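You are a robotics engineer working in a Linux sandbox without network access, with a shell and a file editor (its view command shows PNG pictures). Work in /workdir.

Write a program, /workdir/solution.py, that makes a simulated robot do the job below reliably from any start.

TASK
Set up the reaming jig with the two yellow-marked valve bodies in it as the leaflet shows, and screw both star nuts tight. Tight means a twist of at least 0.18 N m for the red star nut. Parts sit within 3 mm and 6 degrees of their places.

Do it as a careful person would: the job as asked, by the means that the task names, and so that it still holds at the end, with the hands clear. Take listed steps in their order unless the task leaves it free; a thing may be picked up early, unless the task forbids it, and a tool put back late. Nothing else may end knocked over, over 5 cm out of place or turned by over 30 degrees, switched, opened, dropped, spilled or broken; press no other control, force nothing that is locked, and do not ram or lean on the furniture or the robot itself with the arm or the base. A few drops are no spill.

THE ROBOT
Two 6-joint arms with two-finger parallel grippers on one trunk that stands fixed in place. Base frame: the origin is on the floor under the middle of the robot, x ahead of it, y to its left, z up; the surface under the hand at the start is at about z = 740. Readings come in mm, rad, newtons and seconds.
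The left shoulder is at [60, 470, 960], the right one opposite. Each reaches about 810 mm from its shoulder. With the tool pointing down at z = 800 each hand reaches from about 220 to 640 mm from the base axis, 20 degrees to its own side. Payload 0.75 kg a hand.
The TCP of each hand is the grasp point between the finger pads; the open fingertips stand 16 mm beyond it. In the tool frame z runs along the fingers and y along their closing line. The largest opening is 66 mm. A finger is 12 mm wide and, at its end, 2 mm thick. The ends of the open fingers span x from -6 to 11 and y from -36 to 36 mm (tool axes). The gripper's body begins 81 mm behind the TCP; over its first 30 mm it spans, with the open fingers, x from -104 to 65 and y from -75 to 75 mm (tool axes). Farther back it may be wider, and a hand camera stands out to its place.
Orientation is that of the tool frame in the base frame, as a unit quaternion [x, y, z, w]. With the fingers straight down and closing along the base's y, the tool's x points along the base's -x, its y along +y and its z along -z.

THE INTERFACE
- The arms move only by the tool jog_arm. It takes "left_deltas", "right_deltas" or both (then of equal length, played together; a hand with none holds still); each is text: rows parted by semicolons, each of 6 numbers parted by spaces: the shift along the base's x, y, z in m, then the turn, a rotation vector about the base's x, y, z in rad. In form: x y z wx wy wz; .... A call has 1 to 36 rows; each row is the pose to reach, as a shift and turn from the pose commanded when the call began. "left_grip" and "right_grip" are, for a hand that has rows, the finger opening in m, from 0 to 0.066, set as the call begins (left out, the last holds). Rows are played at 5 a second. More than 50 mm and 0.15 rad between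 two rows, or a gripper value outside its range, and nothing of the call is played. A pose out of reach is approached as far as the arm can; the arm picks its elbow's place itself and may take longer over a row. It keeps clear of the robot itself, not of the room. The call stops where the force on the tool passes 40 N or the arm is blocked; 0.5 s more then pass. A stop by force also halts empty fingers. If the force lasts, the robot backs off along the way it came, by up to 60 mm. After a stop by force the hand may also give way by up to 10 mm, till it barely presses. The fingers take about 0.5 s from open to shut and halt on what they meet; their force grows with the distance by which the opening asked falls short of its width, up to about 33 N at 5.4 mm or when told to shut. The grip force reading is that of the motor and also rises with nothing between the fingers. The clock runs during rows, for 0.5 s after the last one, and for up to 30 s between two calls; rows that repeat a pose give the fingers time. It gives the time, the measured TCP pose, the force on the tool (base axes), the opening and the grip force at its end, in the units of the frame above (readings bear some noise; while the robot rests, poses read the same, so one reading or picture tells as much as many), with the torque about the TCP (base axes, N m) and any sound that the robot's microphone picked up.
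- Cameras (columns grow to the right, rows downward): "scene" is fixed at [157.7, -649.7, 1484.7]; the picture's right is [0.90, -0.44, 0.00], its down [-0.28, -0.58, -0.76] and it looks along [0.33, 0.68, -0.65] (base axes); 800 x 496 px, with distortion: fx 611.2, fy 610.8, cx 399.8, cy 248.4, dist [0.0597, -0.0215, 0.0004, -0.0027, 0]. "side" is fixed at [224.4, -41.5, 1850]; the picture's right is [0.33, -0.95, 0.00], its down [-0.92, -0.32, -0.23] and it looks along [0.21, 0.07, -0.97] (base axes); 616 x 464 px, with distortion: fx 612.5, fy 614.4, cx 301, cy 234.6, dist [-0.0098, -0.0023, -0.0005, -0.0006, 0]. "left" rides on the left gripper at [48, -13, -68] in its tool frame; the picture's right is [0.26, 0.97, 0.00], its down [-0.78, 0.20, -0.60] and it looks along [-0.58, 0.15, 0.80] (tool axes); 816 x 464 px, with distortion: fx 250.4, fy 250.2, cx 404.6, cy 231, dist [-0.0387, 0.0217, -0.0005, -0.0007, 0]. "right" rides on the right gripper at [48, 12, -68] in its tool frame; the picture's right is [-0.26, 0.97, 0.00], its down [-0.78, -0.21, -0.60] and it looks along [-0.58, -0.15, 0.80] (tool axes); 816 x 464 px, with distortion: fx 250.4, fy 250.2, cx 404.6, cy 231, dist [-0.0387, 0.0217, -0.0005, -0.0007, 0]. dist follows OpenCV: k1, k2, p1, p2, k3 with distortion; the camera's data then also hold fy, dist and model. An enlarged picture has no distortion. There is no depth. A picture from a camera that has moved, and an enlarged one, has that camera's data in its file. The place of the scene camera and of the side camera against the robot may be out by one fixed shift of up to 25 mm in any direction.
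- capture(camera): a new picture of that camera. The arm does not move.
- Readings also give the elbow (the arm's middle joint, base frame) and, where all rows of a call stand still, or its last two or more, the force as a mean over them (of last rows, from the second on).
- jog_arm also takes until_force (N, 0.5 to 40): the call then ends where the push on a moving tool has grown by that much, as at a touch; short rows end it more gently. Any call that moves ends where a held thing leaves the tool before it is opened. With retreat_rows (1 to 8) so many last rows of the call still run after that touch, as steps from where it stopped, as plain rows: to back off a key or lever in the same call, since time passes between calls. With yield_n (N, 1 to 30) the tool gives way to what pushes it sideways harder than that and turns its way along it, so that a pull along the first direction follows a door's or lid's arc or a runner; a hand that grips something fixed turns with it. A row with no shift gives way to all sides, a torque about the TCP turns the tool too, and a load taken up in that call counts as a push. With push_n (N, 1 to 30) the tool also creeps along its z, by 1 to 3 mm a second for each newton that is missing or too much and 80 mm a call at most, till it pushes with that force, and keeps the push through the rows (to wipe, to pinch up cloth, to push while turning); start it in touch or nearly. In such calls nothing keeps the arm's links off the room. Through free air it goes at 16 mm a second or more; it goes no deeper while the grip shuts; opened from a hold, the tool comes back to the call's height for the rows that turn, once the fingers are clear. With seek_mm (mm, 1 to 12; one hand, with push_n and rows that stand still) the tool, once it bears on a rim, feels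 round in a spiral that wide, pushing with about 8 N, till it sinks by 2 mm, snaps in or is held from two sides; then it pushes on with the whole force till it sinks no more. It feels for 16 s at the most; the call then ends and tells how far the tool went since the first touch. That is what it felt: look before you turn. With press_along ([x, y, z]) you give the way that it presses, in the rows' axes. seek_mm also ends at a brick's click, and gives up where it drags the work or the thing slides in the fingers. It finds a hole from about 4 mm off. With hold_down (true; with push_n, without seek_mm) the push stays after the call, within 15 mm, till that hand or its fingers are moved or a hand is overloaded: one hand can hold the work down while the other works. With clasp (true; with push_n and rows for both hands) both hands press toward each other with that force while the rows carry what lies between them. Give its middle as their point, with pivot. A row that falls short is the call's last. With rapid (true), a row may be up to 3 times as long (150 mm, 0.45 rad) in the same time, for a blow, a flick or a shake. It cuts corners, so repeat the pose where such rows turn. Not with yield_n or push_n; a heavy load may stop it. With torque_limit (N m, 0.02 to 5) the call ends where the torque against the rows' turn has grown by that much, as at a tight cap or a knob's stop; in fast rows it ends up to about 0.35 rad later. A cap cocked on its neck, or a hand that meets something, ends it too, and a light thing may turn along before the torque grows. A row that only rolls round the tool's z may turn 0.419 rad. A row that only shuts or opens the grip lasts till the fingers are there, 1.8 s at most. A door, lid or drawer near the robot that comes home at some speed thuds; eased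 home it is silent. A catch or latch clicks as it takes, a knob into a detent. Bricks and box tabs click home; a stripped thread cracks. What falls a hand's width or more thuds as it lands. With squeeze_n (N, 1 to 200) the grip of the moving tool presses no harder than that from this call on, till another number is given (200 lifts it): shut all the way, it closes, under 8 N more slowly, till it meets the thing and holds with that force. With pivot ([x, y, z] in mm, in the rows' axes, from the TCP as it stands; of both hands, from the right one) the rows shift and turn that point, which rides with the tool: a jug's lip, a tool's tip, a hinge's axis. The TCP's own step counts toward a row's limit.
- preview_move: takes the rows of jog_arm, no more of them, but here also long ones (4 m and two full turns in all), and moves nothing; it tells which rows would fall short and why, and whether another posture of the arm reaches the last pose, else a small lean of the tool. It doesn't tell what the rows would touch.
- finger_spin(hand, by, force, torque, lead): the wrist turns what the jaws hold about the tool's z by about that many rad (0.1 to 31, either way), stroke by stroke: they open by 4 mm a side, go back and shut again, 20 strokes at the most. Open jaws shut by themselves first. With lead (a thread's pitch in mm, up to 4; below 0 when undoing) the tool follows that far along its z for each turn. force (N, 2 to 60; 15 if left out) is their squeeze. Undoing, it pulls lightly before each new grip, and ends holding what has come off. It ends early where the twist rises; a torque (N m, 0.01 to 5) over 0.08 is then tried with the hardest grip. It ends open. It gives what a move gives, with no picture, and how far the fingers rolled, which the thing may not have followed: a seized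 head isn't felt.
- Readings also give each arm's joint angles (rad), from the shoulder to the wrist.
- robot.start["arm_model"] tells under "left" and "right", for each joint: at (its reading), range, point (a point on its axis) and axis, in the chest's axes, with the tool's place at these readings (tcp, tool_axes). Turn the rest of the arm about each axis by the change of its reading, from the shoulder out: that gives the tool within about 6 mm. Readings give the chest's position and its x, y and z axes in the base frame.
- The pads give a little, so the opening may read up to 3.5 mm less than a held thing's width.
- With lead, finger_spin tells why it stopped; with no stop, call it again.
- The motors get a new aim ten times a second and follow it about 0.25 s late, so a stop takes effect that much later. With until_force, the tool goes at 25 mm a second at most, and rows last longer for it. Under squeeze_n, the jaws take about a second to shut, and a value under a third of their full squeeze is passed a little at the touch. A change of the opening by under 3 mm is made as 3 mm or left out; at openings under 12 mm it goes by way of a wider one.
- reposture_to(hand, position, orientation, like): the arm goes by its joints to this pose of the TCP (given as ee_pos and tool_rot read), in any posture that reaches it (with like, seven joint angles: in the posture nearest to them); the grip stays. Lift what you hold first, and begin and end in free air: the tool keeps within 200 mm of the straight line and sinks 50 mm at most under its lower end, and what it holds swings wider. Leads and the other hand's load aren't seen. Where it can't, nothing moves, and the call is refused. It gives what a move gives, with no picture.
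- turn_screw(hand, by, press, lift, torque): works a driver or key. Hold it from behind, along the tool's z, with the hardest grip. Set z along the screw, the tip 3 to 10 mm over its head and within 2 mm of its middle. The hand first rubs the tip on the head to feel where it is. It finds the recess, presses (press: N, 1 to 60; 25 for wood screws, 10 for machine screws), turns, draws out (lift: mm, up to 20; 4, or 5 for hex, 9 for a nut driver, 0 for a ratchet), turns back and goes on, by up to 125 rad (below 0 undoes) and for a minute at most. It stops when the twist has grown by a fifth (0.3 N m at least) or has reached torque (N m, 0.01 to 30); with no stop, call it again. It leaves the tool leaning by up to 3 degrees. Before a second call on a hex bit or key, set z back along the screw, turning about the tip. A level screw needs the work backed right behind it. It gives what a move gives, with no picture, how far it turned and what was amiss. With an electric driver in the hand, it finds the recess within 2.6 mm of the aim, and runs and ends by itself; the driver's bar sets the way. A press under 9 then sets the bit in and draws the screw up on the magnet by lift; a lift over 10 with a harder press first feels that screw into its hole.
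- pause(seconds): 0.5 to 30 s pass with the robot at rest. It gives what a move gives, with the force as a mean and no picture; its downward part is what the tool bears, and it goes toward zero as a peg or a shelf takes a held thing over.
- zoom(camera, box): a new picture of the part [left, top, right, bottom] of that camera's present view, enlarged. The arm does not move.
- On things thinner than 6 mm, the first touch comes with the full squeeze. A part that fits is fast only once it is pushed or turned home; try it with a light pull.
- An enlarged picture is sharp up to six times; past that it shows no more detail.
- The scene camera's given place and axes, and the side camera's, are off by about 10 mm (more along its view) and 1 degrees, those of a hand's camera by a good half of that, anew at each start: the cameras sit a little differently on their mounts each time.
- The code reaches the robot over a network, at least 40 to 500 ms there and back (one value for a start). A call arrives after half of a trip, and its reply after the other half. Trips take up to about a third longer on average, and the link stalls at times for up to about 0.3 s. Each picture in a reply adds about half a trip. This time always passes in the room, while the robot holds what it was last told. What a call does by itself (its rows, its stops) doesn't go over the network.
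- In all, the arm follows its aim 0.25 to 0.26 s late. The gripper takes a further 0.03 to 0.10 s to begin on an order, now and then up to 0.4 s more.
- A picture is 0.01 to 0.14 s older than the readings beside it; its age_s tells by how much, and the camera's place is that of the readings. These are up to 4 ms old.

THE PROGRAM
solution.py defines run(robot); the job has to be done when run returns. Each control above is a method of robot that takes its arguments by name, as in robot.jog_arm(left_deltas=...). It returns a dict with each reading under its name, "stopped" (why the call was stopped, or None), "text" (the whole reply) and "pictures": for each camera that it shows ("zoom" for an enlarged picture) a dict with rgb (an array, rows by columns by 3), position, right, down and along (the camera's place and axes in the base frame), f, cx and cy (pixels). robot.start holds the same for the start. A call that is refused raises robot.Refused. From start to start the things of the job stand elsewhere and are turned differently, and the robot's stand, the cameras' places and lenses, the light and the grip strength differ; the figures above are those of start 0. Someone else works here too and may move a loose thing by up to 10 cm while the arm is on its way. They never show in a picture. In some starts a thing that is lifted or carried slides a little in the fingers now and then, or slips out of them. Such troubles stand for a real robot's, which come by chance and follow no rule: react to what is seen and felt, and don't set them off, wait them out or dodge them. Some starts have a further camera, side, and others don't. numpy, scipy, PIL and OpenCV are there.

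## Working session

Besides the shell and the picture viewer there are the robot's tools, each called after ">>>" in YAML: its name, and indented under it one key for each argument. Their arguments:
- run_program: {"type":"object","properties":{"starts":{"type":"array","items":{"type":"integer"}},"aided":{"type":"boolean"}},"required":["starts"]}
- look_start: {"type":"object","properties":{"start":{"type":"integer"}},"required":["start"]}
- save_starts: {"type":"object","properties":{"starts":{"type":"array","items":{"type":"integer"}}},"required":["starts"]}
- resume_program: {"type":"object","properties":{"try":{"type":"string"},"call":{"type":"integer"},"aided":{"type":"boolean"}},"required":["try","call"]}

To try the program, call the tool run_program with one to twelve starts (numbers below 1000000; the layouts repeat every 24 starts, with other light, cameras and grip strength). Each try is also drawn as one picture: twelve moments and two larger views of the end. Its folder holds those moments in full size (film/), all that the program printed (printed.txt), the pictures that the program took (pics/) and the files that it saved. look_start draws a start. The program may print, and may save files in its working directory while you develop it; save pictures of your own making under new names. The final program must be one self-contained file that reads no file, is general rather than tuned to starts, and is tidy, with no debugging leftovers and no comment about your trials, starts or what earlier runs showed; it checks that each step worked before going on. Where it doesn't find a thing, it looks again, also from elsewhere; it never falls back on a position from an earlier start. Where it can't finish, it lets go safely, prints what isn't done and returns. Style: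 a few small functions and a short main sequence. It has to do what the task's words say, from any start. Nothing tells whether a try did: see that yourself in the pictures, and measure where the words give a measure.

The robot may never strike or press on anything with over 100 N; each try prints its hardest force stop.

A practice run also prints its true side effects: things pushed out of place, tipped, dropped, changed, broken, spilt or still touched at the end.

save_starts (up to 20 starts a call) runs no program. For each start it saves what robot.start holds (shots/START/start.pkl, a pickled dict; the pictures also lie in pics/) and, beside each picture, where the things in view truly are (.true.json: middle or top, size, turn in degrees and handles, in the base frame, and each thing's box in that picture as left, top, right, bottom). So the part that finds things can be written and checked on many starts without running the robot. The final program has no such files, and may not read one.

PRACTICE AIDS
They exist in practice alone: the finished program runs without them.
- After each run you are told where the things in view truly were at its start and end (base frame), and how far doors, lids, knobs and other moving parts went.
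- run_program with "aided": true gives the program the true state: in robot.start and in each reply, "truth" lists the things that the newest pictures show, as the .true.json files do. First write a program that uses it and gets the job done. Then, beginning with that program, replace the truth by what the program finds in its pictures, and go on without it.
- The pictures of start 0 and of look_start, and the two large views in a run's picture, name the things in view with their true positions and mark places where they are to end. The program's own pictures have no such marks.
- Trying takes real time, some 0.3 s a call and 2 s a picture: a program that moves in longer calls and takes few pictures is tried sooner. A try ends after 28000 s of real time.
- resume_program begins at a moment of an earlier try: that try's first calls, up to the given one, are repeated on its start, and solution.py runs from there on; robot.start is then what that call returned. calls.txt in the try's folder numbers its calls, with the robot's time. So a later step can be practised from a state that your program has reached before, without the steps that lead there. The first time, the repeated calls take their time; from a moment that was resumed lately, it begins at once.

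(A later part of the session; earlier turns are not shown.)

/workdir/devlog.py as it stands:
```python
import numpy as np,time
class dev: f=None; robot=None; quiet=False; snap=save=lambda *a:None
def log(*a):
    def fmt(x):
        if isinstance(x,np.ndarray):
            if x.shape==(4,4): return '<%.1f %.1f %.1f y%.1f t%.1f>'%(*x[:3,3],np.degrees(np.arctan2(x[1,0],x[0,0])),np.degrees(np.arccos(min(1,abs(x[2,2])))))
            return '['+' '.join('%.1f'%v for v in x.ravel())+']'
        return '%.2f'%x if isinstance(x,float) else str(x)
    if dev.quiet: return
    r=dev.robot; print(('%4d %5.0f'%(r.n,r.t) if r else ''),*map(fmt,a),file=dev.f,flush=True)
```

```bash
cd /workdir; ls; wc -l src/*.py *.py; cat solution.py; cat src/a_geo.py
```

```text
__pycache__
aims.py
cal_all.pkl
col1.py
dev.py
devlog.py
devrun.py
dims.py
dims2.py
ex1.py
fing0.py
fing1.py
fric.py
fric2.py
fric3.py
fric4.py
fric5.py
hull.py
hull12.pkl
hull5.pkl
kin.py
layouts.pkl
layouts.py
lg.py
m.py
meas1.py
meas2.py
meas3.py
meas4.py
meas5.py
mm.py
mont.py
mont2.py
mounts.pkl
pics
rec.py
resume.txt
runs
shots
solution.py
src
start0
t1.py
t2.py
t3.py
t4.py
t5.py
t_arm.py
t_bench.py
t_plan.py
t_see.py
tl.py
view
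vis.py
   273 src/a_geo.py
   159 src/b_models.py
   197 src/c_arm.py
   159 src/d_see.py
    84 src/f_plan.py
   188 src/g_bench.py
   269 src/h_work.py
    21 aims.py
    21 col1.py
    46 dev.py
    10 devlog.py
    34 devrun.py
    76 dims.py
    18 dims2.py
     9 ex1.py
    17 fing0.py
    62 fing1.py
    19 fric.py
    20 fric2.py
    24 fric3.py
    27 fric4.py
     9 fric5.py
    39 hull.py
    44 kin.py
    39 layouts.py
    21 lg.py
    11 m.py
    26 meas1.py
    28 meas2.py
    23 meas3.py
    35 meas4.py
    28 meas5.py
    11 mm.py
    13 mont.py
    18 mont2.py
    35 rec.py
    16 solution.py
     6 t1.py
    14 t2.py
    20 t3.py
    18 t4.py
     6 t5.py
     8 t_arm.py
    15 t_bench.py
    19 t_plan.py
    39 t_see.py
     8 tl.py
   143 vis.py
  2425 total
import sys; sys.path[:0]=['/workdir','/workdir/src']
from devrun import *
def run(robot):
    robot,bench=begin(robot)
    try:
        if bench is None:
            bench=Bench(robot); bench.survey()
        for kind in STEPS[:6]:
            for n in range(len(kind.seats)*2+4):
                if len(bench.built(kind))==len(kind.seats): break
                save(bench)
                try: build(bench,kind)
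                except Trouble as e: log('TROUBLE',e)
            else: break
        save(bench)
    except Exception: log(traceback.format_exc()[-400:])
"""Sets up the reaming jig with two valve bodies, as its leaflet shows. Units: mm, rad, N."""
import math
from functools import lru_cache
from itertools import product

import cv2
import numpy as np
from numpy.linalg import inv, norm
from scipy.optimize import least_squares
from scipy.spatial import ConvexHull
from scipy.spatial.transform import Rotation

from devlog import log, dev  #dev
PI, DEG = math.pi, math.pi / 180


class Trouble(Exception):
    """A step did not work."""


# ---------------------------------------------------------------- poses

def turn(x, y, z):
    """The rotation matrix of a rotation vector."""
    return cv2.Rodrigues(np.array([x, y, z], float))[0]


def pose(place=(0, 0, 0), axes=None):
    T = np.eye(4)
    T[:3, 3] = place
    if axes is not None:
        T[:3, :3] = axes
    return T


def flat(x, y, z=0., yaw=0.):
    return pose((x, y, z), turn(0, 0, yaw))


def spin(x, y, z):
    return pose(axes=turn(x, y, z))


def raised(T, height):
    return pose((0, 0, height)) @ T


def twist(d):
    return pose(d[:3], turn(*d[3:]))


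def untwist(T):
    return np.r_[T[:3, 3], Rotation.from_matrix(T[:3, :3]).as_rotvec()]


def adjoint(T):
    """Carries a small twist from the frame T into the frame that T is given in."""
    R = T[:3, :3]
    return np.block([[R, np.cross(T[:3, 3], R.T).T], [np.zeros((3, 3)), R]])


def apply(T, points):
    return np.asarray(points, float) @ T[:3, :3].T + T[:3, 3]


def unit(v):
    return v / np.maximum(norm(v, axis=-1, keepdims=True), 1e-9)


def spread(*sigmas):
    return np.diag(np.array(sigmas, float) ** 2)


def tilt(A, B):
    """The angle between the z axes of two poses."""
    return math.acos(min(1., max(-1., A[:3, 2] @ B[:3, 2])))


# ---------------------------------------------------------------- shapes

def ring(r, z, n=20, at=(0, 0)):
    a = np.arange(n) * 2 * PI / n
    return np.c_[at[0] + r * np.cos(a), at[1] + r * np.sin(a), np.full(n, float(z))]


def rectangle(w, d, z, at=(0, 0)):
    return np.array([[at[0] + a * w / 2, at[1] + b * d / 2, z] for a, b in ((-1, -1), (1, -1), (1, 1), (-1, 1))], float)


class Shape:
    """A thing as convex solids, with the edges that a camera sees on it."""

    def __init__(self):
        self.points, self.ways = np.zeros((0, 3)), np.zeros((0, 3))
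        self.barrels, self.corners, self.faces = [], [], []

    def line(self, a, b, step=1.5):
        a, b = np.array(a, float), np.array(b, float)
        n = max(1, round(norm(b - a) / step))
        self.points = np.r_[self.points, a + np.outer((np.arange(n) + .5) / n, b - a)]
        self.ways = np.r_[self.ways, np.tile(unit(b - a), (n, 1))]
        return self

    def loop(self, corners, step=1.5):
        for a, b in zip(corners, np.roll(corners, -1, 0)):
            self.line(a, b, step)
        return self

    def circle(self, r, z, T=np.eye(4)):
        return self.loop(apply(T, ring(r, z, 36)), 9)

    def solid(self, *corners):
        corners = np.concatenate(corners)
        self.corners.append(corners)
        self.faces.append(np.unique(ConvexHull(corners).equations.round(5), axis=0))
        return self

    def prism(self, base, rise, step=1.5, solid=True):
        top = base + rise
        self.loop(base, step).loop(top, step)
        for a, b in zip(base, top):
            self.line(a, b, step)
        return self.solid(base, top) if solid else self

    def barrel(self, r, z0, z1, T=np.eye(4), rims=(0, 1), r1=None):
        r1 = r if r1 is None else r1
        for k in rims:
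            self.circle((r, r1)[k], (z0, z1)[k], T)
        self.barrels.append((T, r, r1, z0, z1))
        return self.solid(apply(T, ring(r, z0)), apply(T, ring(r1, z1)))

    def edges(self, eye):
        """Points on the edges and on the barrels' outlines as seen from the eye, with their directions."""
        points, ways = [self.points], [self.ways]
        for T, r0, r1, z0, z1 in self.barrels:
            x, y, z = apply(inv(T), eye)
            ratio = (r0 + (r1 - r0) * (z - z0) / (z1 - z0)) / max(math.hypot(x, y), 1e-6)
            n = int((z1 - z0) / 1.5 + .25)
            for side in (-1, 1) if abs(ratio) < 1 and n else ():
                a = math.atan2(y, x) + side * math.acos(ratio)
                A, B = apply(T, [[r * math.cos(a), r * math.sin(a), h] for r, h in ((r0, z0), (r1, z1))])
                points.append(A + np.outer((np.arange(n) + .5) / n, B - A))
                ways.append(np.tile(unit(B - A), (n, 1)))
        return np.concatenate(points), np.concatenate(ways)

    def hides(self, eye, points, margin):
        """Which of the points lie behind the solids, grown by the margin."""
        hidden = np.zeros(len(points), bool)
        for faces in self.faces:
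            slope = (points - eye) @ faces[:, :3].T
            t = -(faces[:, :3] @ eye + faces[:, 3] - margin) / np.where(np.abs(slope) < 1e-9, 1e-9, slope)
            hidden |= np.where(slope < 0, t, 0).max(1).clip(0) < np.where(slope >= 0, t, 1).min(1).clip(None, 1)
        return hidden

    def distance(self, points, least=25.):
        """How far the nearest of the points stays outside the solids, if that is less than the given length."""
        for corners, faces in zip(self.corners, self.faces):
            near = points
            for k in (2, 0, 1):
                near = near[(near[:, k] > corners[:, k].min() - least) & (near[:, k] < corners[:, k].max() + least)]
            least = (faces[:, :3] @ near.T + faces[:, 3:]).max(0).min(initial=least)
        return least

    @lru_cache
    def skin(self):
        """Points all over the surface, about 3 mm apart."""
        points = []
        for corners in self.corners:
            for a, b, c in corners[ConvexHull(corners).simplices]:
                n = int(max(norm(a - b), norm(b - c), norm(a - c)) / 2.5) + 1
                i, j = np.triu_indices(n + 1)
                points.append(a + np.outer(i / n, b - a) + np.outer(1 - j / n, c - a))
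        points = np.concatenate(points)
        return points[np.unique((points / 3).round(), axis=0, return_index=True)[1]]


# ---------------------------------------------------------------- pictures

class View:
    """A picture with its lens. Points and poses are in the camera's frame."""

    def __init__(self, picture):
        self.rgb = picture['rgb']
        self.size = np.array(self.rgb.shape[1::-1])
        self.focal = np.array([picture['f'], picture.get('fy', picture['f'])])
        self.centre = np.array([picture['cx'], picture['cy']])
        self.dist = np.array(picture.get('dist', np.zeros(5)), float)
        axes = Rotation.from_matrix(np.c_[picture['right'], picture['down'], picture['along']])
        self.told = pose(picture['position'], axes.as_matrix())
        self.tones = cv2.GaussianBlur(np.sqrt(self.rgb.astype(np.float32) + 8) * 16, (0, 0), .6)

    def pixels(self, points):
        z = np.maximum(points[..., 2], 1.)
        x, y = points[..., 0] / z, points[..., 1] / z
        k1, k2, p1, p2, _ = self.dist
        r = np.minimum(x * x + y * y, 5.)
        g = 1 + k1 * r + k2 * r * r
        bent = [x * g + 2 * p1 * x * y + p2 * (r + 2 * x * x), y * g + p1 * (r + 2 * y * y) + 2 * p2 * x * y]
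        return np.stack(bent, -1) * self.focal + self.centre

    def ray(self, pixel):
        lens = np.r_[np.c_[np.diag(self.focal), self.centre], [[0, 0, 1]]]
        xy = cv2.undistortPointsIter(np.array([[pixel]], float), lens, self.dist, None, None, (3, 40, 1e-7))
        return np.r_[xy[0, 0], 1.]

    def inside(self, uv, margin=2):
        return ((uv > margin) & (uv < self.size - 1 - margin)).all(-1)

    def outline(self, shape, T, grow=0):
        """The pixels that a shape covers."""
        mask = np.zeros(self.rgb.shape[:2], np.uint8)
        for corners in shape.corners:
            points = apply(T, corners)
            ahead, behind = points[points[:, 2] > 8][:, None], points[points[:, 2] <= 8]
            if len(ahead) and len(behind):
                cuts = ahead + (behind - ahead) * ((8 - ahead[..., 2:]) / (behind[:, 2:] - ahead[..., 2:]))
                points = np.r_[ahead[:, 0], cuts.reshape(-1, 3)]
            if len(ahead):
                hull = cv2.convexHull((self.pixels(points).clip(-4000, 4000) * 8).astype(np.int32))
                cv2.fillConvexPoly(mask, hull, 1, shift=3)
        return (cv2.dilate(mask, np.ones((2 * grow + 1,) * 2, np.uint8)) if grow else mask) > 0

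    def visible(self, shape, T, others):
        """The edge points of a shape that neither it nor the others hide."""
        eye = inv(T)[:3, 3]
        points, ways = shape.edges(eye)
        seen = apply(T, points)
        ok = (seen[:, 2] > 10) & self.inside(self.pixels(seen))
        ok[ok] = ~shape.hides(eye, points[ok], -.25)
        for other, place in others:
            back = inv(place)
            ok[ok] = ~other.hides(back[:3, 3], apply(back, seen[ok]), .8)
        return points[ok], ways[ok]

    def scan(self, T, points, ways, reach, image):
        """Steps in the image across each edge point: their offsets and strengths, and how a twist moves the point."""
        seen = apply(T, points)
        uv = self.pixels(seen)
        along = self.pixels(apply(T, points + .2 * ways)) - uv
        weight = np.minimum(norm(along, axis=1) * 4, 1)
        along = unit(along)
        across = np.c_[-along[:, 1], along[:, 0]]
        slide = np.stack([((self.pixels(seen + .1 * T[:3, k]) - uv) * across).sum(1) * 10 for k in range(3)], 1)
        steps = np.arange(-reach - 1, reach + 1.01, .5)
        grid = uv[:, None] + steps[:, None] * across[:, None]
        profile = sum(cv2.remap(image, (grid + k * along[:, None]).astype(np.float32), None, cv2.INTER_LINEAR,
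                                borderMode=cv2.BORDER_REPLICATE) for k in (-1, 0, 1)) / 3
        slope = np.sqrt((np.atleast_3d(profile[:, 2:] - profile[:, :-2]) ** 2).mean(2))
        a, b, c = slope[:, :-2], slope[:, 1:-1], slope[:, 2:]
        peak = (b > a) & (b >= c)
        offset = steps[2:-2] + .25 * (a - c) / np.minimum(a - 2 * b + c, -1e-6) * peak
        return np.c_[slide, np.cross(points, slide)], offset, b * peak, weight

    def fit(self, shape, T, prior, reaches, others=(), image=None, start=None, faint=4.):
        """Draws a shape's edges onto the picture's. Gives the pose, the share of edges found and the covariance."""
        guess, trust = T, inv(prior)
        T = T if start is None else start
        for reach in reaches:
            points, ways = self.visible(shape, T, others)
            if len(points) < 10:
                return T, 0., prior
            J, offset, step, weight = self.scan(T, points, ways, reach, self.tones if image is None else image)
            merit = step ** 2 / (step ** 2 + (2.5 * faint) ** 2) * (step > .6 * faint)
            merit *= np.sqrt(step / np.maximum(step.max(1, keepdims=True), 1e-6))
            moved, d = untwist(inv(guess) @ T), np.zeros(6)
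            for width in np.repeat(np.geomspace(max(reach / 2, .7), max(reach / 6, .6), 5), 2):
                match = merit * np.exp(-.5 * ((offset - (J @ d)[:, None]) / width) ** 2)
                total = match.sum(1) + 1e-9
                weighted = J.T * (weight * total / (total + .15) / (2 * width) ** 2)
                H = weighted @ J + trust
                d = np.linalg.solve(H, weighted @ ((match * offset).sum(1) / total) - trust @ moved)
            T = T @ twist(d)
        return T, float(weight @ (total > .15) / weight.sum()), inv(H)
```

```bash
cd /workdir; cat src/b_models.py src/c_arm.py
```

```text
from a_geo import *  #dev


# ---------------------------------------------------------------- the hand and the things

TABLE, PLATE = 740., 20.
POCKET_DEPTH, VALVE_FOOT, STUD_TOP = 7., 12., 99.
BRIDGE_FOOT = VALVE_FOOT + 51
BRIDGE_TOP = BRIDGE_FOOT + 12
POCKETS = [flat(x, y, 0, yaw) for x, y, yaw in
           [(x, 10, PI / 2) for x in (-77, -23, 23, 77)] + [(x, -17, 0) for x in (-50, 50)]]
TIP, PAD_X = 16., 3.4


def block(x0, x1, y0, y1, z0, z1):
    return np.array(list(product((x0, x1), (y0, y1), (z0, z1))), float)


@lru_cache
def finger_shape(gap):
    """The fingers in the tool frame, with the edges that the hand's camera sees."""
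    hand = Shape()
    for k in (-1, 1):
        def finger(*points):
            return np.array([(x, k * (gap / 2 + y), z) for x, y, z in points])
        front, back = finger((8.5, .8, 16.8), (16.9, 18.9, -25)), finger((-1.6, 0, 16.8), (-24, 6.2, -45))
        for a, b in (front, back, finger((7.5, 0, 16.8), (-.6, 0, 16.8))):
            hand.line(a + .04 * (b - a), b - .04 * (b - a), .8)
        waist = finger((19, 5, -36), (19, 23, -36), (-21, 5, -36), (-21, 23, -36))
        hand.solid(finger((8.5, 0, 16.8), (8.5, .8, 16.8), (-1.6, 0, 16.8), (-1.6, .8, 16.8)), waist)
        hand.solid(waist, finger(*product((-28, 30), (6, 28), (-52, -60))), finger(*product((-22, 22), (6, 29), (-77,))))
    return hand


@lru_cache
def palm_shape(side):
    """The gripper's body and camera in the tool frame."""
    hand = Shape().solid(block(-22, 22, -77, 77, -101, -76), block(-38, 33, -25, 25, -101, -76))
    hand.solid(block(30, 66, -12 - 13 * side, 12 - 13 * side, -96, -72))
    hand.solid(block(-116, -100, -26, 26, -122, -98), block(-75, -30, -26, 26, -138, -116))
    return hand.solid(block(-40, 35, -35, 35, -235, -101))


def jig_shape():
    jig = Shape().prism(rectangle(300, 100, -PLATE), [0, 0, PLATE], 3)
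    for pocket in POCKETS:
        jig.loop(apply(pocket, rectangle(33.6, 17.6, 0)), 2)
    for k in (-1, 1):
        jig.circle(7.5, 0, flat(132 * k, 10)).barrel(7, 0, 4, flat(102 * k, 10))
        jig.barrel(4, 4, STUD_TOP - 1, flat(102 * k, 10), rims=()).circle(3.3, STUD_TOP, flat(102 * k, 10))
        for y in (-39, 39):
            jig.prism(apply(flat(138 * k, y, 0, PI / 2), ring(5.4, 0, 6)), [0, 0, 3], 2)
    return jig


def vee_shape():
    face = np.array([(x, -7, z) for x, z in ((0, 0), (15, 0), (15, 26), (11, 26), (0, 15))], float)
    vee = Shape().prism(np.r_[face[1:], face[3:0:-1] * [-1, 1, 1]], [0, 14, 0], solid=False)
    return vee.solid(face, face * [1, -1, 1]).solid(face * [-1, 1, 1], face * [-1, -1, 1])


def pillar_shape(shape, T=np.eye(4)):
    shape.barrel(6, -14, 0, T, rims=()).barrel(10, 0, 5.3, T).barrel(6, 5.3, 73, T, rims=(1,))
    return shape.barrel(6, 73, 77, T, rims=(1,), r1=3.8)


def rack_shape():
    return Shape().prism(rectangle(100, 44, 0), [0, 0, 18], 3)


def valve_shape():
    valve = Shape().barrel(13.6, 38, 49.3, rims=()).barrel(13.6, 49.3, 51, rims=(1,), r1=12.2).circle(10.2, 51)
    valve.prism(ring(15.5, 28.2, 6)[:, [1, 0, 2]], [0, 0, 7.3]).solid(ring(12, 2), ring(12, 38))
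    for yaw in (0, PI, -PI / 2):
        T = flat(0, 0, 12, yaw) @ spin(0, PI / 2, 0)
        valve.barrel(10.4, 12, 23, T, rims=()).barrel(11.2, 24, 36.2, T, rims=())
        valve.barrel(11.2, 36.2, 38, T, rims=(1,), r1=9.4).circle(7.3, 38, T)
    return valve


def bridge_shape():
    bridge = Shape().prism(rectangle(292, 40, 0), [0, 0, 12], 2)
    for k, (x, r) in product((-1, 1), ((132, 7.4), (102, 5.8), (50, 11.2))):
        bridge.circle(r, 12, flat(k * x, 0))
    return bridge


def bush_shape():
    return Shape().barrel(10, 0, 11, rims=(0,)).barrel(15, 11, 22.5).circle(8.8, 23).circle(7.4, 22.9)


def washer_shape():
    return Shape().barrel(12, 0, 7.8).circle(5.3, 8)


def nut_shape():
    star = ring(1, 0, 56) * (16.45 + 1.5 * np.cos(np.arange(56) * PI / 4))[:, None]
    nut = Shape().barrel(9.2, 0, 8.8, rims=(0,)).loop(star + [0, 0, 8.8], 9).loop(star + [0, 0, 18.1], 9)
    return nut.solid(ring(16.4, 8.8), ring(16.4, 18.1), ring(14, 19.8)).circle(8.8, 20).circle(5.3, 20)


class Kind:
    """A sort of thing. Its frame has the origin under its middle as it stands in the jig.

    turns: how many yaws are as good as each other; period: the yaw after which it looks the same;
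    holds: (yaw of the closing line, width, height of the fingertips); entry: the way from first touch to its seat;
    tipped: turns that lay it on its other faces.
    """

    def __init__(self, name, shape, colour, period, turns=1, holds=(), seats=(), entry=0., weight=0., tipped=()):
        self.name, self.shape, self.colour, self.period, self.turns = name, shape, colour, period, turns
        self.holds, self.seats, self.entry, self.weight = holds, seats, entry, weight
        self.choice = 2 * PI / turns if turns < 24 else 0
        self.corners = np.concatenate(shape.corners)
        self.middle = (self.corners.min(0) + self.corners.max(0)) / 2
        self.radius = norm(self.corners - self.middle, axis=1).max()
        self.rests = [raised(R, -apply(R, self.corners)[:, 2].min()) for R in (np.eye(4), *tipped)]

    def turned(self, place, like, period=None):
        """Of the poses that look the same as this one, the nearest to another."""
        R, period = place[:3, :3].T @ like[:3, :3], self.period if period is None else period
        yaw = math.atan2(R[1, 0] - R[0, 1], R[0, 0] + R[1, 1])
        return place @ spin(0, 0, round(yaw / period) * period if period else yaw)


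def pair(x, z):
    return [flat(-x, 10, z), flat(x, 10, z)]


JIG = Kind('jig', jig_shape(), 'steel', 2 * PI)
RACK = Kind('rack', rack_shape(), 'steel', PI)
RACK_HOLES = [flat(-25, 0, 18), flat(25, 0, 18)]
FULL_RACK = Kind('full rack', pillar_shape(pillar_shape(rack_shape(), RACK_HOLES[0]), RACK_HOLES[1]), 'steel', PI)
VEE = Kind('vee block', vee_shape(), 'black', PI, 2, [(PI / 2, 30, 15), (0, 14, 11.5)],
           [raised(pocket, -POCKET_DEPTH) for pocket in POCKETS], POCKET_DEPTH, .7)
PILLAR = Kind('guide pillar', pillar_shape(Shape()), 'steel', 0, 24, [(0, 12, 30), (0, 12, 54)], pair(132, 0), 14, .8)
VALVE = Kind('valve body', valve_shape(), 'brass', 2 * PI, 1, [(k * PI / 12, 27, 37.5) for k in range(24)],
             pair(50, VALVE_FOOT), 8, 2.)
BRIDGE = Kind('bridge plate', bridge_shape(), 'blue', PI, 2, [(0, 40, 2)], [flat(0, 10, BRIDGE_FOOT)],
              STUD_TOP - BRIDGE_FOOT, 3.4)
BUSH = Kind('guide bush', bush_shape(), 'steel', 0, 24, [(0, 30, 13)], pair(50, BRIDGE_TOP - 11), 11, .5)
WASHER = Kind('washer', washer_shape(), 'brass', 0, 24, [(0, 24, 2)], pair(102, BRIDGE_TOP), STUD_TOP - BRIDGE_TOP, .3)
NUT = Kind('star nut', nut_shape(), 'red', 2 * PI / 7, 24, [(0, 35, 8.5)], pair(102, BRIDGE_TOP + 8),
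           STUD_TOP - BRIDGE_TOP - 8, .3)
STEPS = [VEE, PILLAR, VALVE, BRIDGE, BUSH, WASHER, NUT]


class Thing:
    """A thing at its place. doubt: how poorly it was seen; seat: its seat in the jig once it is built in."""

    def __init__(self, kind, place, doubt=0.):
        self.kind, self.place, self.doubt, self.seat = kind, place, doubt, None

    @property
    def middle(self):
        return apply(self.place, self.kind.middle)

    def overlaps(self, other):
        return any(a.kind.shape.distance(apply(inv(a.place), [b.middle])) < 8 for a, b in ((self, other), (other, self)))
from b_models import *  #dev


# ---------------------------------------------------------------- the arms

SIDES = {'left': 1, 'right': -1}
DOWN = pose(axes=np.diag([-1., 1, -1]))
UPPER_ARM, FOREARM, HAND, CROOK = math.hypot(60, 300), 300., 200., math.atan2(60, 300)
LOWEST, HIGHEST = np.array([-1.6, -1.5, .55, -2.6, .3, -2.95]), np.array([1.6, 1.15, 2.9, 2.6, 2.1, 2.95])
SAG = np.array([0, 2.8, 1.8, 9, 9, 9]) / 1000
STICK, STICK_LOADED = np.array([2.8, 4, 7, 3, 4.4, 3]) / 1000, np.array([0, 1.45, 0, 0, 0, 0]) / 1000
TRUNK = 185.
LEAST_MOVE = np.array([.8, 1, 1.5, 2, 2, 2]) / 1000


def links(side, q):
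    """The frames of the six joints and of the tool."""
    steps = [((60, 470 * side, 960), (0, 0, -side * q[0])), ((0, 0, 0), (0, q[1], 0)),
             ((60, 0, 300), (0, q[2] - PI / 2, 0)), ((FOREARM, 0, 0), (-side * q[3], 0, 0)),
             ((0, 0, 0), (0, q[4], 0)), ((0, 0, 0), (-side * q[5], 0, 0)), ((HAND, 0, 0), (0, PI / 2, 0))]
    frames = [np.eye(4)]
    for place, rotation in steps:
        frames.append(frames[-1] @ pose(place, turn(*rotation)))
    return frames[1:]


def joints_for(side, T):
    """The elbow-up joint angles for a tool pose; out of reach, the arm points at it."""
    x, y, z = T[:3, 3] - HAND * T[:3, 2] - (60, 470 * side, 960)
    bend = math.acos(min(.98, (x * x + y * y + z * z - UPPER_ARM ** 2 - FOREARM ** 2) / (2 * UPPER_ARM * FOREARM)))
    rise = math.atan2(z, math.hypot(x, y)) + math.atan2(FOREARM * math.sin(bend), UPPER_ARM + FOREARM * math.cos(bend))
    q = [-side * math.atan2(y, x), PI / 2 - CROOK - rise, bend + CROOK]
    M = (turn(0, 0, -side * q[0]) @ turn(0, bend - rise, 0)).T @ T[:3, :3]
    return np.array(q + [-side * math.atan2(M[1, 2], -M[2, 2]), math.acos(min(1., max(-1., M[0, 2]))),
                         -side * math.atan2(M[0, 1], -M[0, 0])])


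def joint_twists(side, frames):
    """How each joint moves the tool, as twists in the base frame."""
    axes = [-side * frames[0][:3, 2], frames[1][:3, 1], frames[2][:3, 1],
            -side * frames[3][:3, 0], frames[4][:3, 1], -side * frames[5][:3, 0]]
    return np.c_[np.cross([F[:3, 3] for F in frames[:6]], axes), axes].T


def tool_pose(place, yaw=0., lean=0.):
    """Fingers down, leaning away from the camera's side; at yaw 0 the camera is on the robot's side."""
    return flat(*place, yaw) @ spin(0, -lean, 0) @ DOWN


class Arm:
    """One arm, steered by its joint readings against sag and friction, and calibrated by its camera."""

    def __init__(self, robot, name):
        self.robot, self.name, self.side = robot, name, SIDES[name]
        self.read(robot.start)
        self.aim, self.edge, self.bias, self.slack = None, np.zeros(6), np.zeros(6), np.zeros(6)
        self.opening, self.held, self.grasp = 66., None, None
        self.mount = inv(links(self.side, self.q)[-1]) @ View(robot.start['pictures'][name]).told
        self.errors = np.zeros(15)
        self.doubt = spread(.03, .015, .015, .05, .03, .03, 15, 15, .5, .5, .3, 1.5, .004, .004, .004)
        self.parking = tool_pose((290, 480 * self.side, 1020))

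    def read(self, reply):
        angles = np.delete(reply[self.name + '_joint angles'], 2)

        def misfit(q):
            frames = links(self.side, q)
            return np.r_[(q - angles) / .0003, (frames[-1][:3, 3] - reply[self.name + '_ee_pos']) / .04,
                         (frames[2][:3, 3] - reply[self.name + '_elbow']) / .06]
        self.q = least_squares(misfit, angles, method='lm', max_nfev=21).x
        self.gap, self.reply = reply[self.name + '_finger_gap'], reply

    def tool(self, q=None):
        """Where the fingers truly are at these joint readings."""
        q = self.q if q is None else q
        return pose(self.errors[6:9]) @ links(self.side, q + self.errors[:6])[-1] @ twist(self.errors[9:])

    def solve(self, T):
        return joints_for(self.side, pose(-self.errors[6:9]) @ T @ inv(twist(self.errors[9:]))) - self.errors[:6]

    def allows(self, q, spare=0.):
        return bool((q > LOWEST - spare).all() and (q < HIGHEST + spare).all())

    def off_trunk(self, tool):
        """Whether the hand and the wrist keep off the robot's trunk."""
        points = apply(tool, np.concatenate(palm_shape(self.side).corners))
        return norm(points[:, :2], axis=1).min() > TRUNK

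    def uncertainty(self, q, frame):
        """How the calibration errors move the hand, as twists in a frame, and the covariance of that."""
        frames = links(self.side, q + self.errors[:6])
        hand = adjoint(inv(frame) @ self.tool(q))
        J = np.c_[adjoint(inv(frame)) @ np.c_[joint_twists(self.side, frames), np.eye(6, 3)], hand]
        return J, J @ self.doubt @ J.T + hand @ spread(.6, .6, .6, .003, .003, .003) @ hand.T

    def learn(self, J, prior, shift, posterior):
        """Takes in that the hand was seen off its reckoned pose by a twist."""
        gain = self.doubt @ J.T @ inv(prior)
        self.errors = self.errors + gain @ shift
        self.doubt = self.doubt - gain @ (prior - posterior) @ gain.T

    def give(self, q):
        """How far each joint sags under its load, and half the width of its friction band."""
        frames = links(self.side, q)
        at = [F[:3, 3] for F in frames]
        weights = [(1, (at[1] + at[2]) / 2, 7.8), (2, (at[2] + at[3]) / 2, 7.4),
                   (5, apply(frames[6], (-12, 0, -120)), 8.3), (5, at[6], self.held.kind.weight if self.held else 0)]
        twists = joint_twists(self.side, frames)
        torque = sum(-w / 1000 * (twists[2] + twists[3] * p[1] - twists[4] * p[0]) * (np.arange(6) <= last)
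                     for last, p, w in weights)
        return SAG * torque, STICK + STICK_LOADED * np.abs(torque) + self.slack

    def play(self, aims, opening=None, **options):
        """Sends joint aims as rows. After a stop, the commanded pose is the measured one."""
        if opening is not None:
            self.opening = opening
            options[self.name + '_grip'] = opening / 1000
        for first in range(0, len(aims), 36):
            start, rows = links(self.side, self.aim)[-1], []
            for self.aim in aims[first:first + 36]:
                T = links(self.side, self.aim)[-1]
                row = np.r_[(T[:3, 3] - start[:3, 3]) / 1000, untwist(T @ inv(start))[3:]]
                rows.append(' '.join(f'{value:.6f}' for value in row))
            self.read(self.robot.jog_arm(**{self.name + '_deltas': '; '.join(rows)}, **options))
            if self.reply['stopped']:
                self.aim, self.edge = self.q.copy(), np.zeros(6)
                raise Trouble(self.reply['stopped'])
            if 'out of reach' in self.reply['text']:
                self.aim, self.edge = self.q - self.give(self.q)[0], np.zeros(6)
                self.repose(self.aim)
                raise Trouble('the arm fell short')

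    def pace(self, a, b, step):
        """Joint angles from a to b, in rows that the robot takes."""
        n = 1
        while True:
            path = [a + (b - a) * k / n for k in range(n + 1)]
            poses = [links(self.side, q)[-1] for q in path]
            moves = np.array([untwist(inv(A) @ B) for A, B in zip(poses, poses[1:])])
            need = max(norm(moves[:, :3], axis=1).max() / step, norm(moves[:, 3:], axis=1).max() / .135)
            if need <= 1:
                return path[1:]
            n = math.ceil(n * need)

    def follow(self, path, step=40., opening=None, hold=0, touching=False, **options):
        """Goes through joint readings, each joint leading by its friction and sag."""
        last, aims, moved = self.q, [self.aim], np.zeros(6, bool)
        for q in path:
            sag, stick = self.give(q)
            moves = np.abs(q - last) > LEAST_MOVE
            self.edge, moved = np.where(moves, np.sign(q - last), self.edge), moved | moves
            self.bias = self.bias * math.exp(-(norm(q - last) / .35) ** 2)
            aims += self.pace(aims[-1], np.where(moved, q - sag + self.edge * stick + self.bias, aims[0]), step)
            last = np.where(moves, q, last)
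        self.play(aims[1:] + aims[-1:] * hold, opening, **options)
        if not touching:
            short = moved * np.clip(path[-1] - self.q, -.012, .012)
            self.bias, self.slack = self.bias + .4 * short, np.clip(self.slack + .08 * self.edge * short, -.002, .008)

    def repose(self, q):
        """Goes to joint angles through free air, and so comes to know the commanded pose."""
        T = links(self.side, q)[-1]
        self.read(self.robot.reposture_to(hand=self.name, position=T[:3, 3].tolist(), like=np.insert(q, 2, 0).tolist(),
                                          orientation=Rotation.from_matrix(T[:3, :3]).as_quat().tolist()))
        self.aim, self.edge = q, np.zeros(6)

    def miss(self, T, point=(PAD_X, 0, TIP)):
        """How far a point of the hand is from where the tool pose T would have it."""
        return apply(T, point) - apply(self.tool(), point)

    def slide(self, T, step=12., **options):
        """Goes straight to a tool pose."""
        now = self.tool()
        n = int(norm(T[:3, 3] - now[:3, 3]) / 25) + 1
        move = untwist(inv(now) @ T)
        path = [self.solve(now @ twist(move * k / n)) for k in range(1, n + 1)]
        if not all(self.allows(q, .14) for q in path):
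            raise Trouble('out of reach')
        self.follow(path, step, **options)

    def settle(self, T, across=.7, upright=1.5, point=(PAD_X, 0, TIP), tries=6):
        """Corrects until a point of the hand is at its place."""
        for _ in range(tries):
            miss = self.miss(T, point)
            if norm(miss[:2]) < across and abs(miss[2]) < upright and norm(untwist(inv(T) @ self.tool())[3:]) < .012:
                return
            self.slide(T)
            log('   settle', self.miss(T, point))  #dev

    def grip(self, opening):
        self.play([self.aim] * 4, opening)

    def look(self):
        """A picture by the hand's camera, with the joint readings and the hand as it shows in it."""
        view = View(self.robot.capture(camera=self.name)['pictures'][self.name])
        view.arm, view.q, view.hand = self, self.q, finger_shape(round(self.gap, 1))
        return view
```

```bash
cd /workdir; cat src/d_see.py src/f_plan.py
```

```text
from c_arm import *  #dev


# ---------------------------------------------------------------- finding things

def colours(view):
    """Sorts the pixels by how they differ from the green mat."""
    tone = np.log(cv2.GaussianBlur(view.rgb.astype(np.float32), (0, 0), .7) + 10)
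    hue = np.dstack([tone[..., 0] - tone[..., 1], tone[..., 2] - tone[..., 1], tone[..., 1]])
    green = (hue[..., 0] < -.15) & (hue[..., 1] < .03) & (view.rgb[..., 1] > 45)
    red, blue, light = np.moveaxis(hue - (np.median(hue[green], 0) if green.any() else (-.28, -.12, 4.9)), 2, 0)
    masks = {'mat': (np.hypot(red, blue) < .09) & (light > -.8), 'blue': (blue > .28) & (red < 0),
             'red': (red > .55) & (blue > -.08), 'brass': (blue < -.06) & (red > .1)}
    grey = ~np.any(list(masks.values()), 0)
    masks.update(black=grey & (light < -.4), steel=grey & (light > -.65))
    return masks


def camera(view):
    return view.arm.tool(view.q) @ view.arm.mount


def in_view(view, things):
    """The hand and the things as shapes with their poses before the camera."""
    back = inv(camera(view))
    return [(view.hand, inv(view.arm.mount))] + [(thing.kind.shape, back @ thing.place) for thing in things]


def covered(view, shapes, grow):
    mask = np.any([view.outline(shape, T) for shape, T in shapes], 0).astype(np.uint8)
    return cv2.dilate(mask, np.ones((2 * grow + 1,) * 2, np.uint8)) > 0


def find_mount(views):
    """Where the camera sits on the hand, from the outlines of the fingers."""
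    prior = spread(6, 6, 6, .012, .012, .012)
    told, fits = inv(views[0].arm.mount), []
    for view, x, y in product(views[:2], (-6, 0, 6), (-6, 0, 6)):
        fits.append(view.fit(view.hand, told, prior, (20, 8, 4), image=view.tones[..., 1].clip(0, 150), start=told @ flat(x, y)))
    start = max(fits, key=lambda fit: fit[1])[0]
    fits = [view.fit(view.hand, told, prior, (4, 2), start=start) for view in views]
    good = [untwist(inv(start) @ T) for T, share, _ in fits if share > .7]
    if not good:
        raise Trouble('the fingers do not show in the picture')
    return inv(start @ twist(np.median(good, 0)))


def blobs(mask, hidden, neck=3):
    """The separate patches of a mask, with their holes filled."""
    mask = cv2.morphologyEx((mask & ~hidden).astype(np.uint8), cv2.MORPH_CLOSE, np.ones((3, 3), np.uint8))
    mask = cv2.morphologyEx(mask, cv2.MORPH_OPEN, np.ones((neck, neck), np.uint8))
    for contour in cv2.findContours(mask, cv2.RETR_EXTERNAL, cv2.CHAIN_APPROX_SIMPLE)[0]:
        if cv2.contourArea(contour) > 40:
            yield (cv2.drawContours(np.zeros_like(mask), [contour], 0, 1, -1) > 0) & ~hidden


def centre_of(mask):
    m = cv2.moments(mask.view(np.uint8), True)
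    return np.array([m['m10'], m['m01']]) / max(m['m00'], 1)


def match(view, kind, rest, blob, hidden):
    """Lays a thing on the table so that its outline covers a patch. Gives how well it does, and the pose."""
    eye, area = camera(view), np.count_nonzero(blob)
    back, middle = inv(eye), apply(rest, kind.middle)

    def on_table(mask):
        ray = eye[:3, :3] @ view.ray(centre_of(mask))
        return eye[:3, 3] + ray * (TABLE + middle[2] - eye[2, 3]) / min(ray[2], -.05)

    def trial(x, y, yaw):
        place = flat(x, y, TABLE, yaw) @ flat(*-middle[:2]) @ rest
        mask = view.outline(kind.shape, back @ place) & ~hidden
        both = np.count_nonzero(mask & blob)
        return both / (area + np.count_nonzero(mask) - both), place, mask, np.array([x, y, yaw])

    def centred(yaw):
        tried = trial(*target[:2], yaw)
        return trial(*(2 * target - on_table(tried[2]))[:2], yaw) if tried[0] > .1 else tried

    target = on_table(blob)
    size = area * (apply(back, target)[2] / view.focal[0] / kind.radius) ** 2
    if not .25 < size < 5 or norm(target[:2] - eye[:2, 3]) > 2.2 * (eye[2, 3] - TABLE):
        return 0., None
    period = kind.period if rest[2, 2] > .99 else 2 * PI
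    best = max(map(centred, np.arange(0, period + 1e-6, PI / 9)), key=lambda tried: tried[0])
    steps = np.diag([kind.radius / 12, kind.radius / 12, .15 * (period > 0)])
    for step in (steps, steps, steps / 2, steps / 2, steps / 4, steps / 8) if best[0] > .4 else ():
        for move in (*step, *-step):
            best = max(best, trial(*best[3] + move), key=lambda tried: tried[0]) if move.any() else best
    whole = np.count_nonzero(view.outline(kind.shape, back @ best[1]))
    shown = view.inside(view.pixels(apply(back @ best[1], kind.corners))).mean()
    return best[0] * (shown * np.count_nonzero(best[2]) > .55 * whole), best[1]


def refine(view, kind, place, others, slack=3., sink=2., lean=.008):
    """Fits a standing thing's edges. Gives its pose and the share of edges found."""
    eye = camera(view)
    T = inv(eye) @ place
    level = adjoint(inv(place) @ pose(apply(place, kind.middle)))
    prior = level @ spread(slack, slack, sink, lean, lean, slack / 20 if kind.period or place[2, 2] < .9 else 1e-4) @ level.T
    reach = min(12, max(3, slack * view.focal[0] / norm(T[:3, 3])))
    T, share, _ = view.fit(kind.shape, T, prior, (reach, max(reach / 2, 2), 2), others)
    return eye @ T, share


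def sightings(view, masks, kinds, known):
    """The things of these kinds that lie on the mat in a picture, apart from the known ones."""
    others, found = in_view(view, known), []
    hidden, back = covered(view, others, 3), inv(camera(view))
    for colour in ('blue', 'red', 'brass', 'black', 'steel'):
        for blob in blobs(masks[colour], hidden):
            fits = [(*match(view, kind, rest, blob, hidden), kind) for kind in kinds if kind.colour == colour
                    for rest in kind.rests]
            overlap, place, kind = max(fits, key=lambda fit: fit[0], default=(0, None, None))
            if overlap < .62:
                continue
            place, share = refine(view, kind, place, others)
            around = view.outline(kind.shape, back @ place, 6) & ~view.outline(kind.shape, back @ place, 2) & ~hidden
            if share > .45 and around.any() and masks['mat'][around].mean() > .6:
                found.append(Thing(kind, place, norm(apply(back, place[:3, 3])) / overlap ** 2))
                hidden = hidden | view.outline(kind.shape, back @ place, 1)
    for rack in [thing for thing in found if thing.kind is FULL_RACK]:
        rack.kind = RACK
        for hole in RACK_HOLES:
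            place, share = refine(view, PILLAR, rack.place @ hole, others, 1.5, 1.)
            found += [Thing(PILLAR, place, rack.doubt)] * (share > .45)
    return found


def calibrate(view, jig, shape, others, reaches=(8, 4, 2), start=None):
    """Fits the jig's edges and teaches the arm by them. Gives the jig's pose as the hand reckons it, or None."""
    arm = view.arm
    J, prior = arm.uncertainty(view.q, jig)
    expected = inv(camera(view)) @ jig
    T, share, posterior = view.fit(shape, expected, prior, reaches, others, start=start)
    shift = -untwist(inv(expected) @ T)
    log('   cal', share, shift[:3], np.degrees(shift[3:]), shift @ inv(prior) @ shift) if share else 0  #dev
    if share < .5 or shift @ inv(prior) @ shift > 60:
        return None
    arm.learn(J, prior, shift, posterior)
    return camera(view) @ T


def find_jig(views):
    """The picture that shows the jig best and the jig's pose before that camera, or None."""
    fits = []
    for view in views:
        hand = in_view(view, [])
        hidden = covered(view, hand, 3)
        for blob in blobs(colours(view)['steel'], hidden, 9):
            overlap, place = match(view, JIG, JIG.rests[0], blob, hidden)
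            for yaw in (0, PI) if overlap > .6 else ():
                T = inv(camera(view)) @ place @ flat(0, 0, 0, yaw)
                T, share, _ = view.fit(JIG.shape, T, spread(10, 10, 10, .04, .04, .04), (12, 8, 4, 2), hand)
                fits.append((share * overlap ** .5, view, T))
    score, view, T = max(fits, key=lambda fit: fit[0], default=(0, None, None))
    log('  jig score', score)  #dev
    return (view, T) if score > .55 else None
from d_see import *  #dev


# ---------------------------------------------------------------- choosing grasps and ways

LEANS = np.radians([0, 8, -8, 16, -16, 23, -23, 30, -30, 37, -37, 45, -45, 55, -55, 67, -67, 80, -80])
PAD = np.array([PAD_X, 0, TIP - 3])


@lru_cache
def grasps(kind):
    """The ways to hold a thing: the tool's pose in the thing's frame, and the width there."""
    found = []
    for (yaw, width, height), lean in product(kind.holds, LEANS):
        pad = (0, 0, height + 3 * math.cos(lean) + 5 * abs(math.sin(lean)))
        found.append((tool_pose(pad, yaw, lean) @ pose(-PAD), width))
    return found


def room(arm, tool, gap, points, ceiling=25.):
    """How far the hand stays from the table and from the points."""
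    fingers, palm, back = finger_shape(round(gap)), palm_shape(arm.side), inv(tool)
    tips = apply(tool, fingers.corners[0])[:, 2].min()
    lowest = apply(tool, np.concatenate(palm.corners + fingers.corners[1::2]))[:, 2].min()
    points = points[points[:, 2] > min(tips - 1, lowest - ceiling)]
    inside = apply(back, points)
    return min(fingers.distance(inside[points[:, 2] > tips - 1], ceiling), palm.distance(inside, ceiling + 4) - 4,
               lowest - TABLE - 4, ceiling if tips > TABLE - 4 else -1)


def strain(arm, tool, rise):
    """How awkward it is for the arm to work at a tool pose and straight above it."""
    cost = (tilt(tool, DOWN) / (45 * DEG)) ** 2
    sight = unit(tool[:3, :3] @ (PAD - arm.mount[:3, 3]))
    cost += (max(0., sight[2] + .75) / .35) ** 2
    ends = [arm.solve(raised(tool, height)) for height in (0, rise)]
    if not all(map(arm.allows, ends)) or np.abs(ends[0] - ends[1]).max() > .6 or not arm.off_trunk(tool @ pose((0, 0, -20))):
        return np.inf
    margin = np.minimum(np.min(ends, 0) - LOWEST, HIGHEST - np.max(ends, 0))
    return cost + (np.maximum(1 - margin / .35, 0) ** 2).sum() * 1.5 + (ends[0][5] / 4) ** 2


class Station:
    """A place where a thing is taken or put down, with the cost of each grasp there."""

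    def __init__(self, kind, place, points, rise, play, sweep=(0,)):
        self.kind, self.place, self.rise, self.play, self.sweep = kind, place, rise, play, sweep
        self.points = points[norm(points[:, :2] - place[:2, 3], axis=1) < 280]
        self.own = apply(place, kind.shape.skin())

    @lru_cache(4096)
    def reachable(self, arm, index):
        turns = self.kind.turns
        tools = [self.place @ spin(0, 0, 2 * PI * k / turns) @ grasps(self.kind)[index][0] for k in range(turns)]
        costs = [strain(arm, tool, self.rise) if abs(tool[2, 1]) < .3 and tool[2, 2] < 0 else np.inf for tool in tools]
        costs = np.mean([np.roll(costs, k) for k in self.sweep], 0)
        return [(costs[k], tools[k]) for k in np.argsort(costs) if costs[k] < np.inf]

    def bound(self, arm, index):
        return min([cost for cost, _ in self.reachable(arm, index)], default=np.inf)

    @lru_cache(4096)
    def best(self, arm, index):
        """The lowest cost of a grasp here, and its tool pose."""
        best, gap = (np.inf, None), grasps(self.kind)[index][1] + self.play
        for cost, tool in self.reachable(arm, index):
            if cost < best[0] and palm_shape(arm.side).distance(apply(inv(tool), self.own)) > 5:
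                space = min(room(arm, raised(tool, height), gap, self.points, 12) for height in (0, self.rise / 2))
                cost += (6 / (space + .5)) ** 2 - .23 if space > .5 else np.inf
                best = min(best, (cost, tool), key=lambda c: c[0])
        return best


def best_carry(arms, source, target, limit=np.inf):
    """The cheapest way from one station to another: cost, arm, width of the hold and the tool's two poses."""
    choices = [(source.bound(arm, k) + target.bound(arm, k), arm, k)
               for arm in arms for k in range(len(grasps(source.kind))) if source.bound(arm, k) < limit]
    best = (limit, None, None, None, None)
    for bound, arm, k in sorted(choices, key=lambda choice: choice[0]):
        if bound < best[0] and source.bound(arm, k) + target.best(arm, k)[0] < best[0]:
            (taking, take), (putting, put) = source.best(arm, k), target.best(arm, k)
            if taking + putting < best[0]:
                best = (taking + putting, arm, grasps(source.kind)[k][1], take, put)
    return best
```

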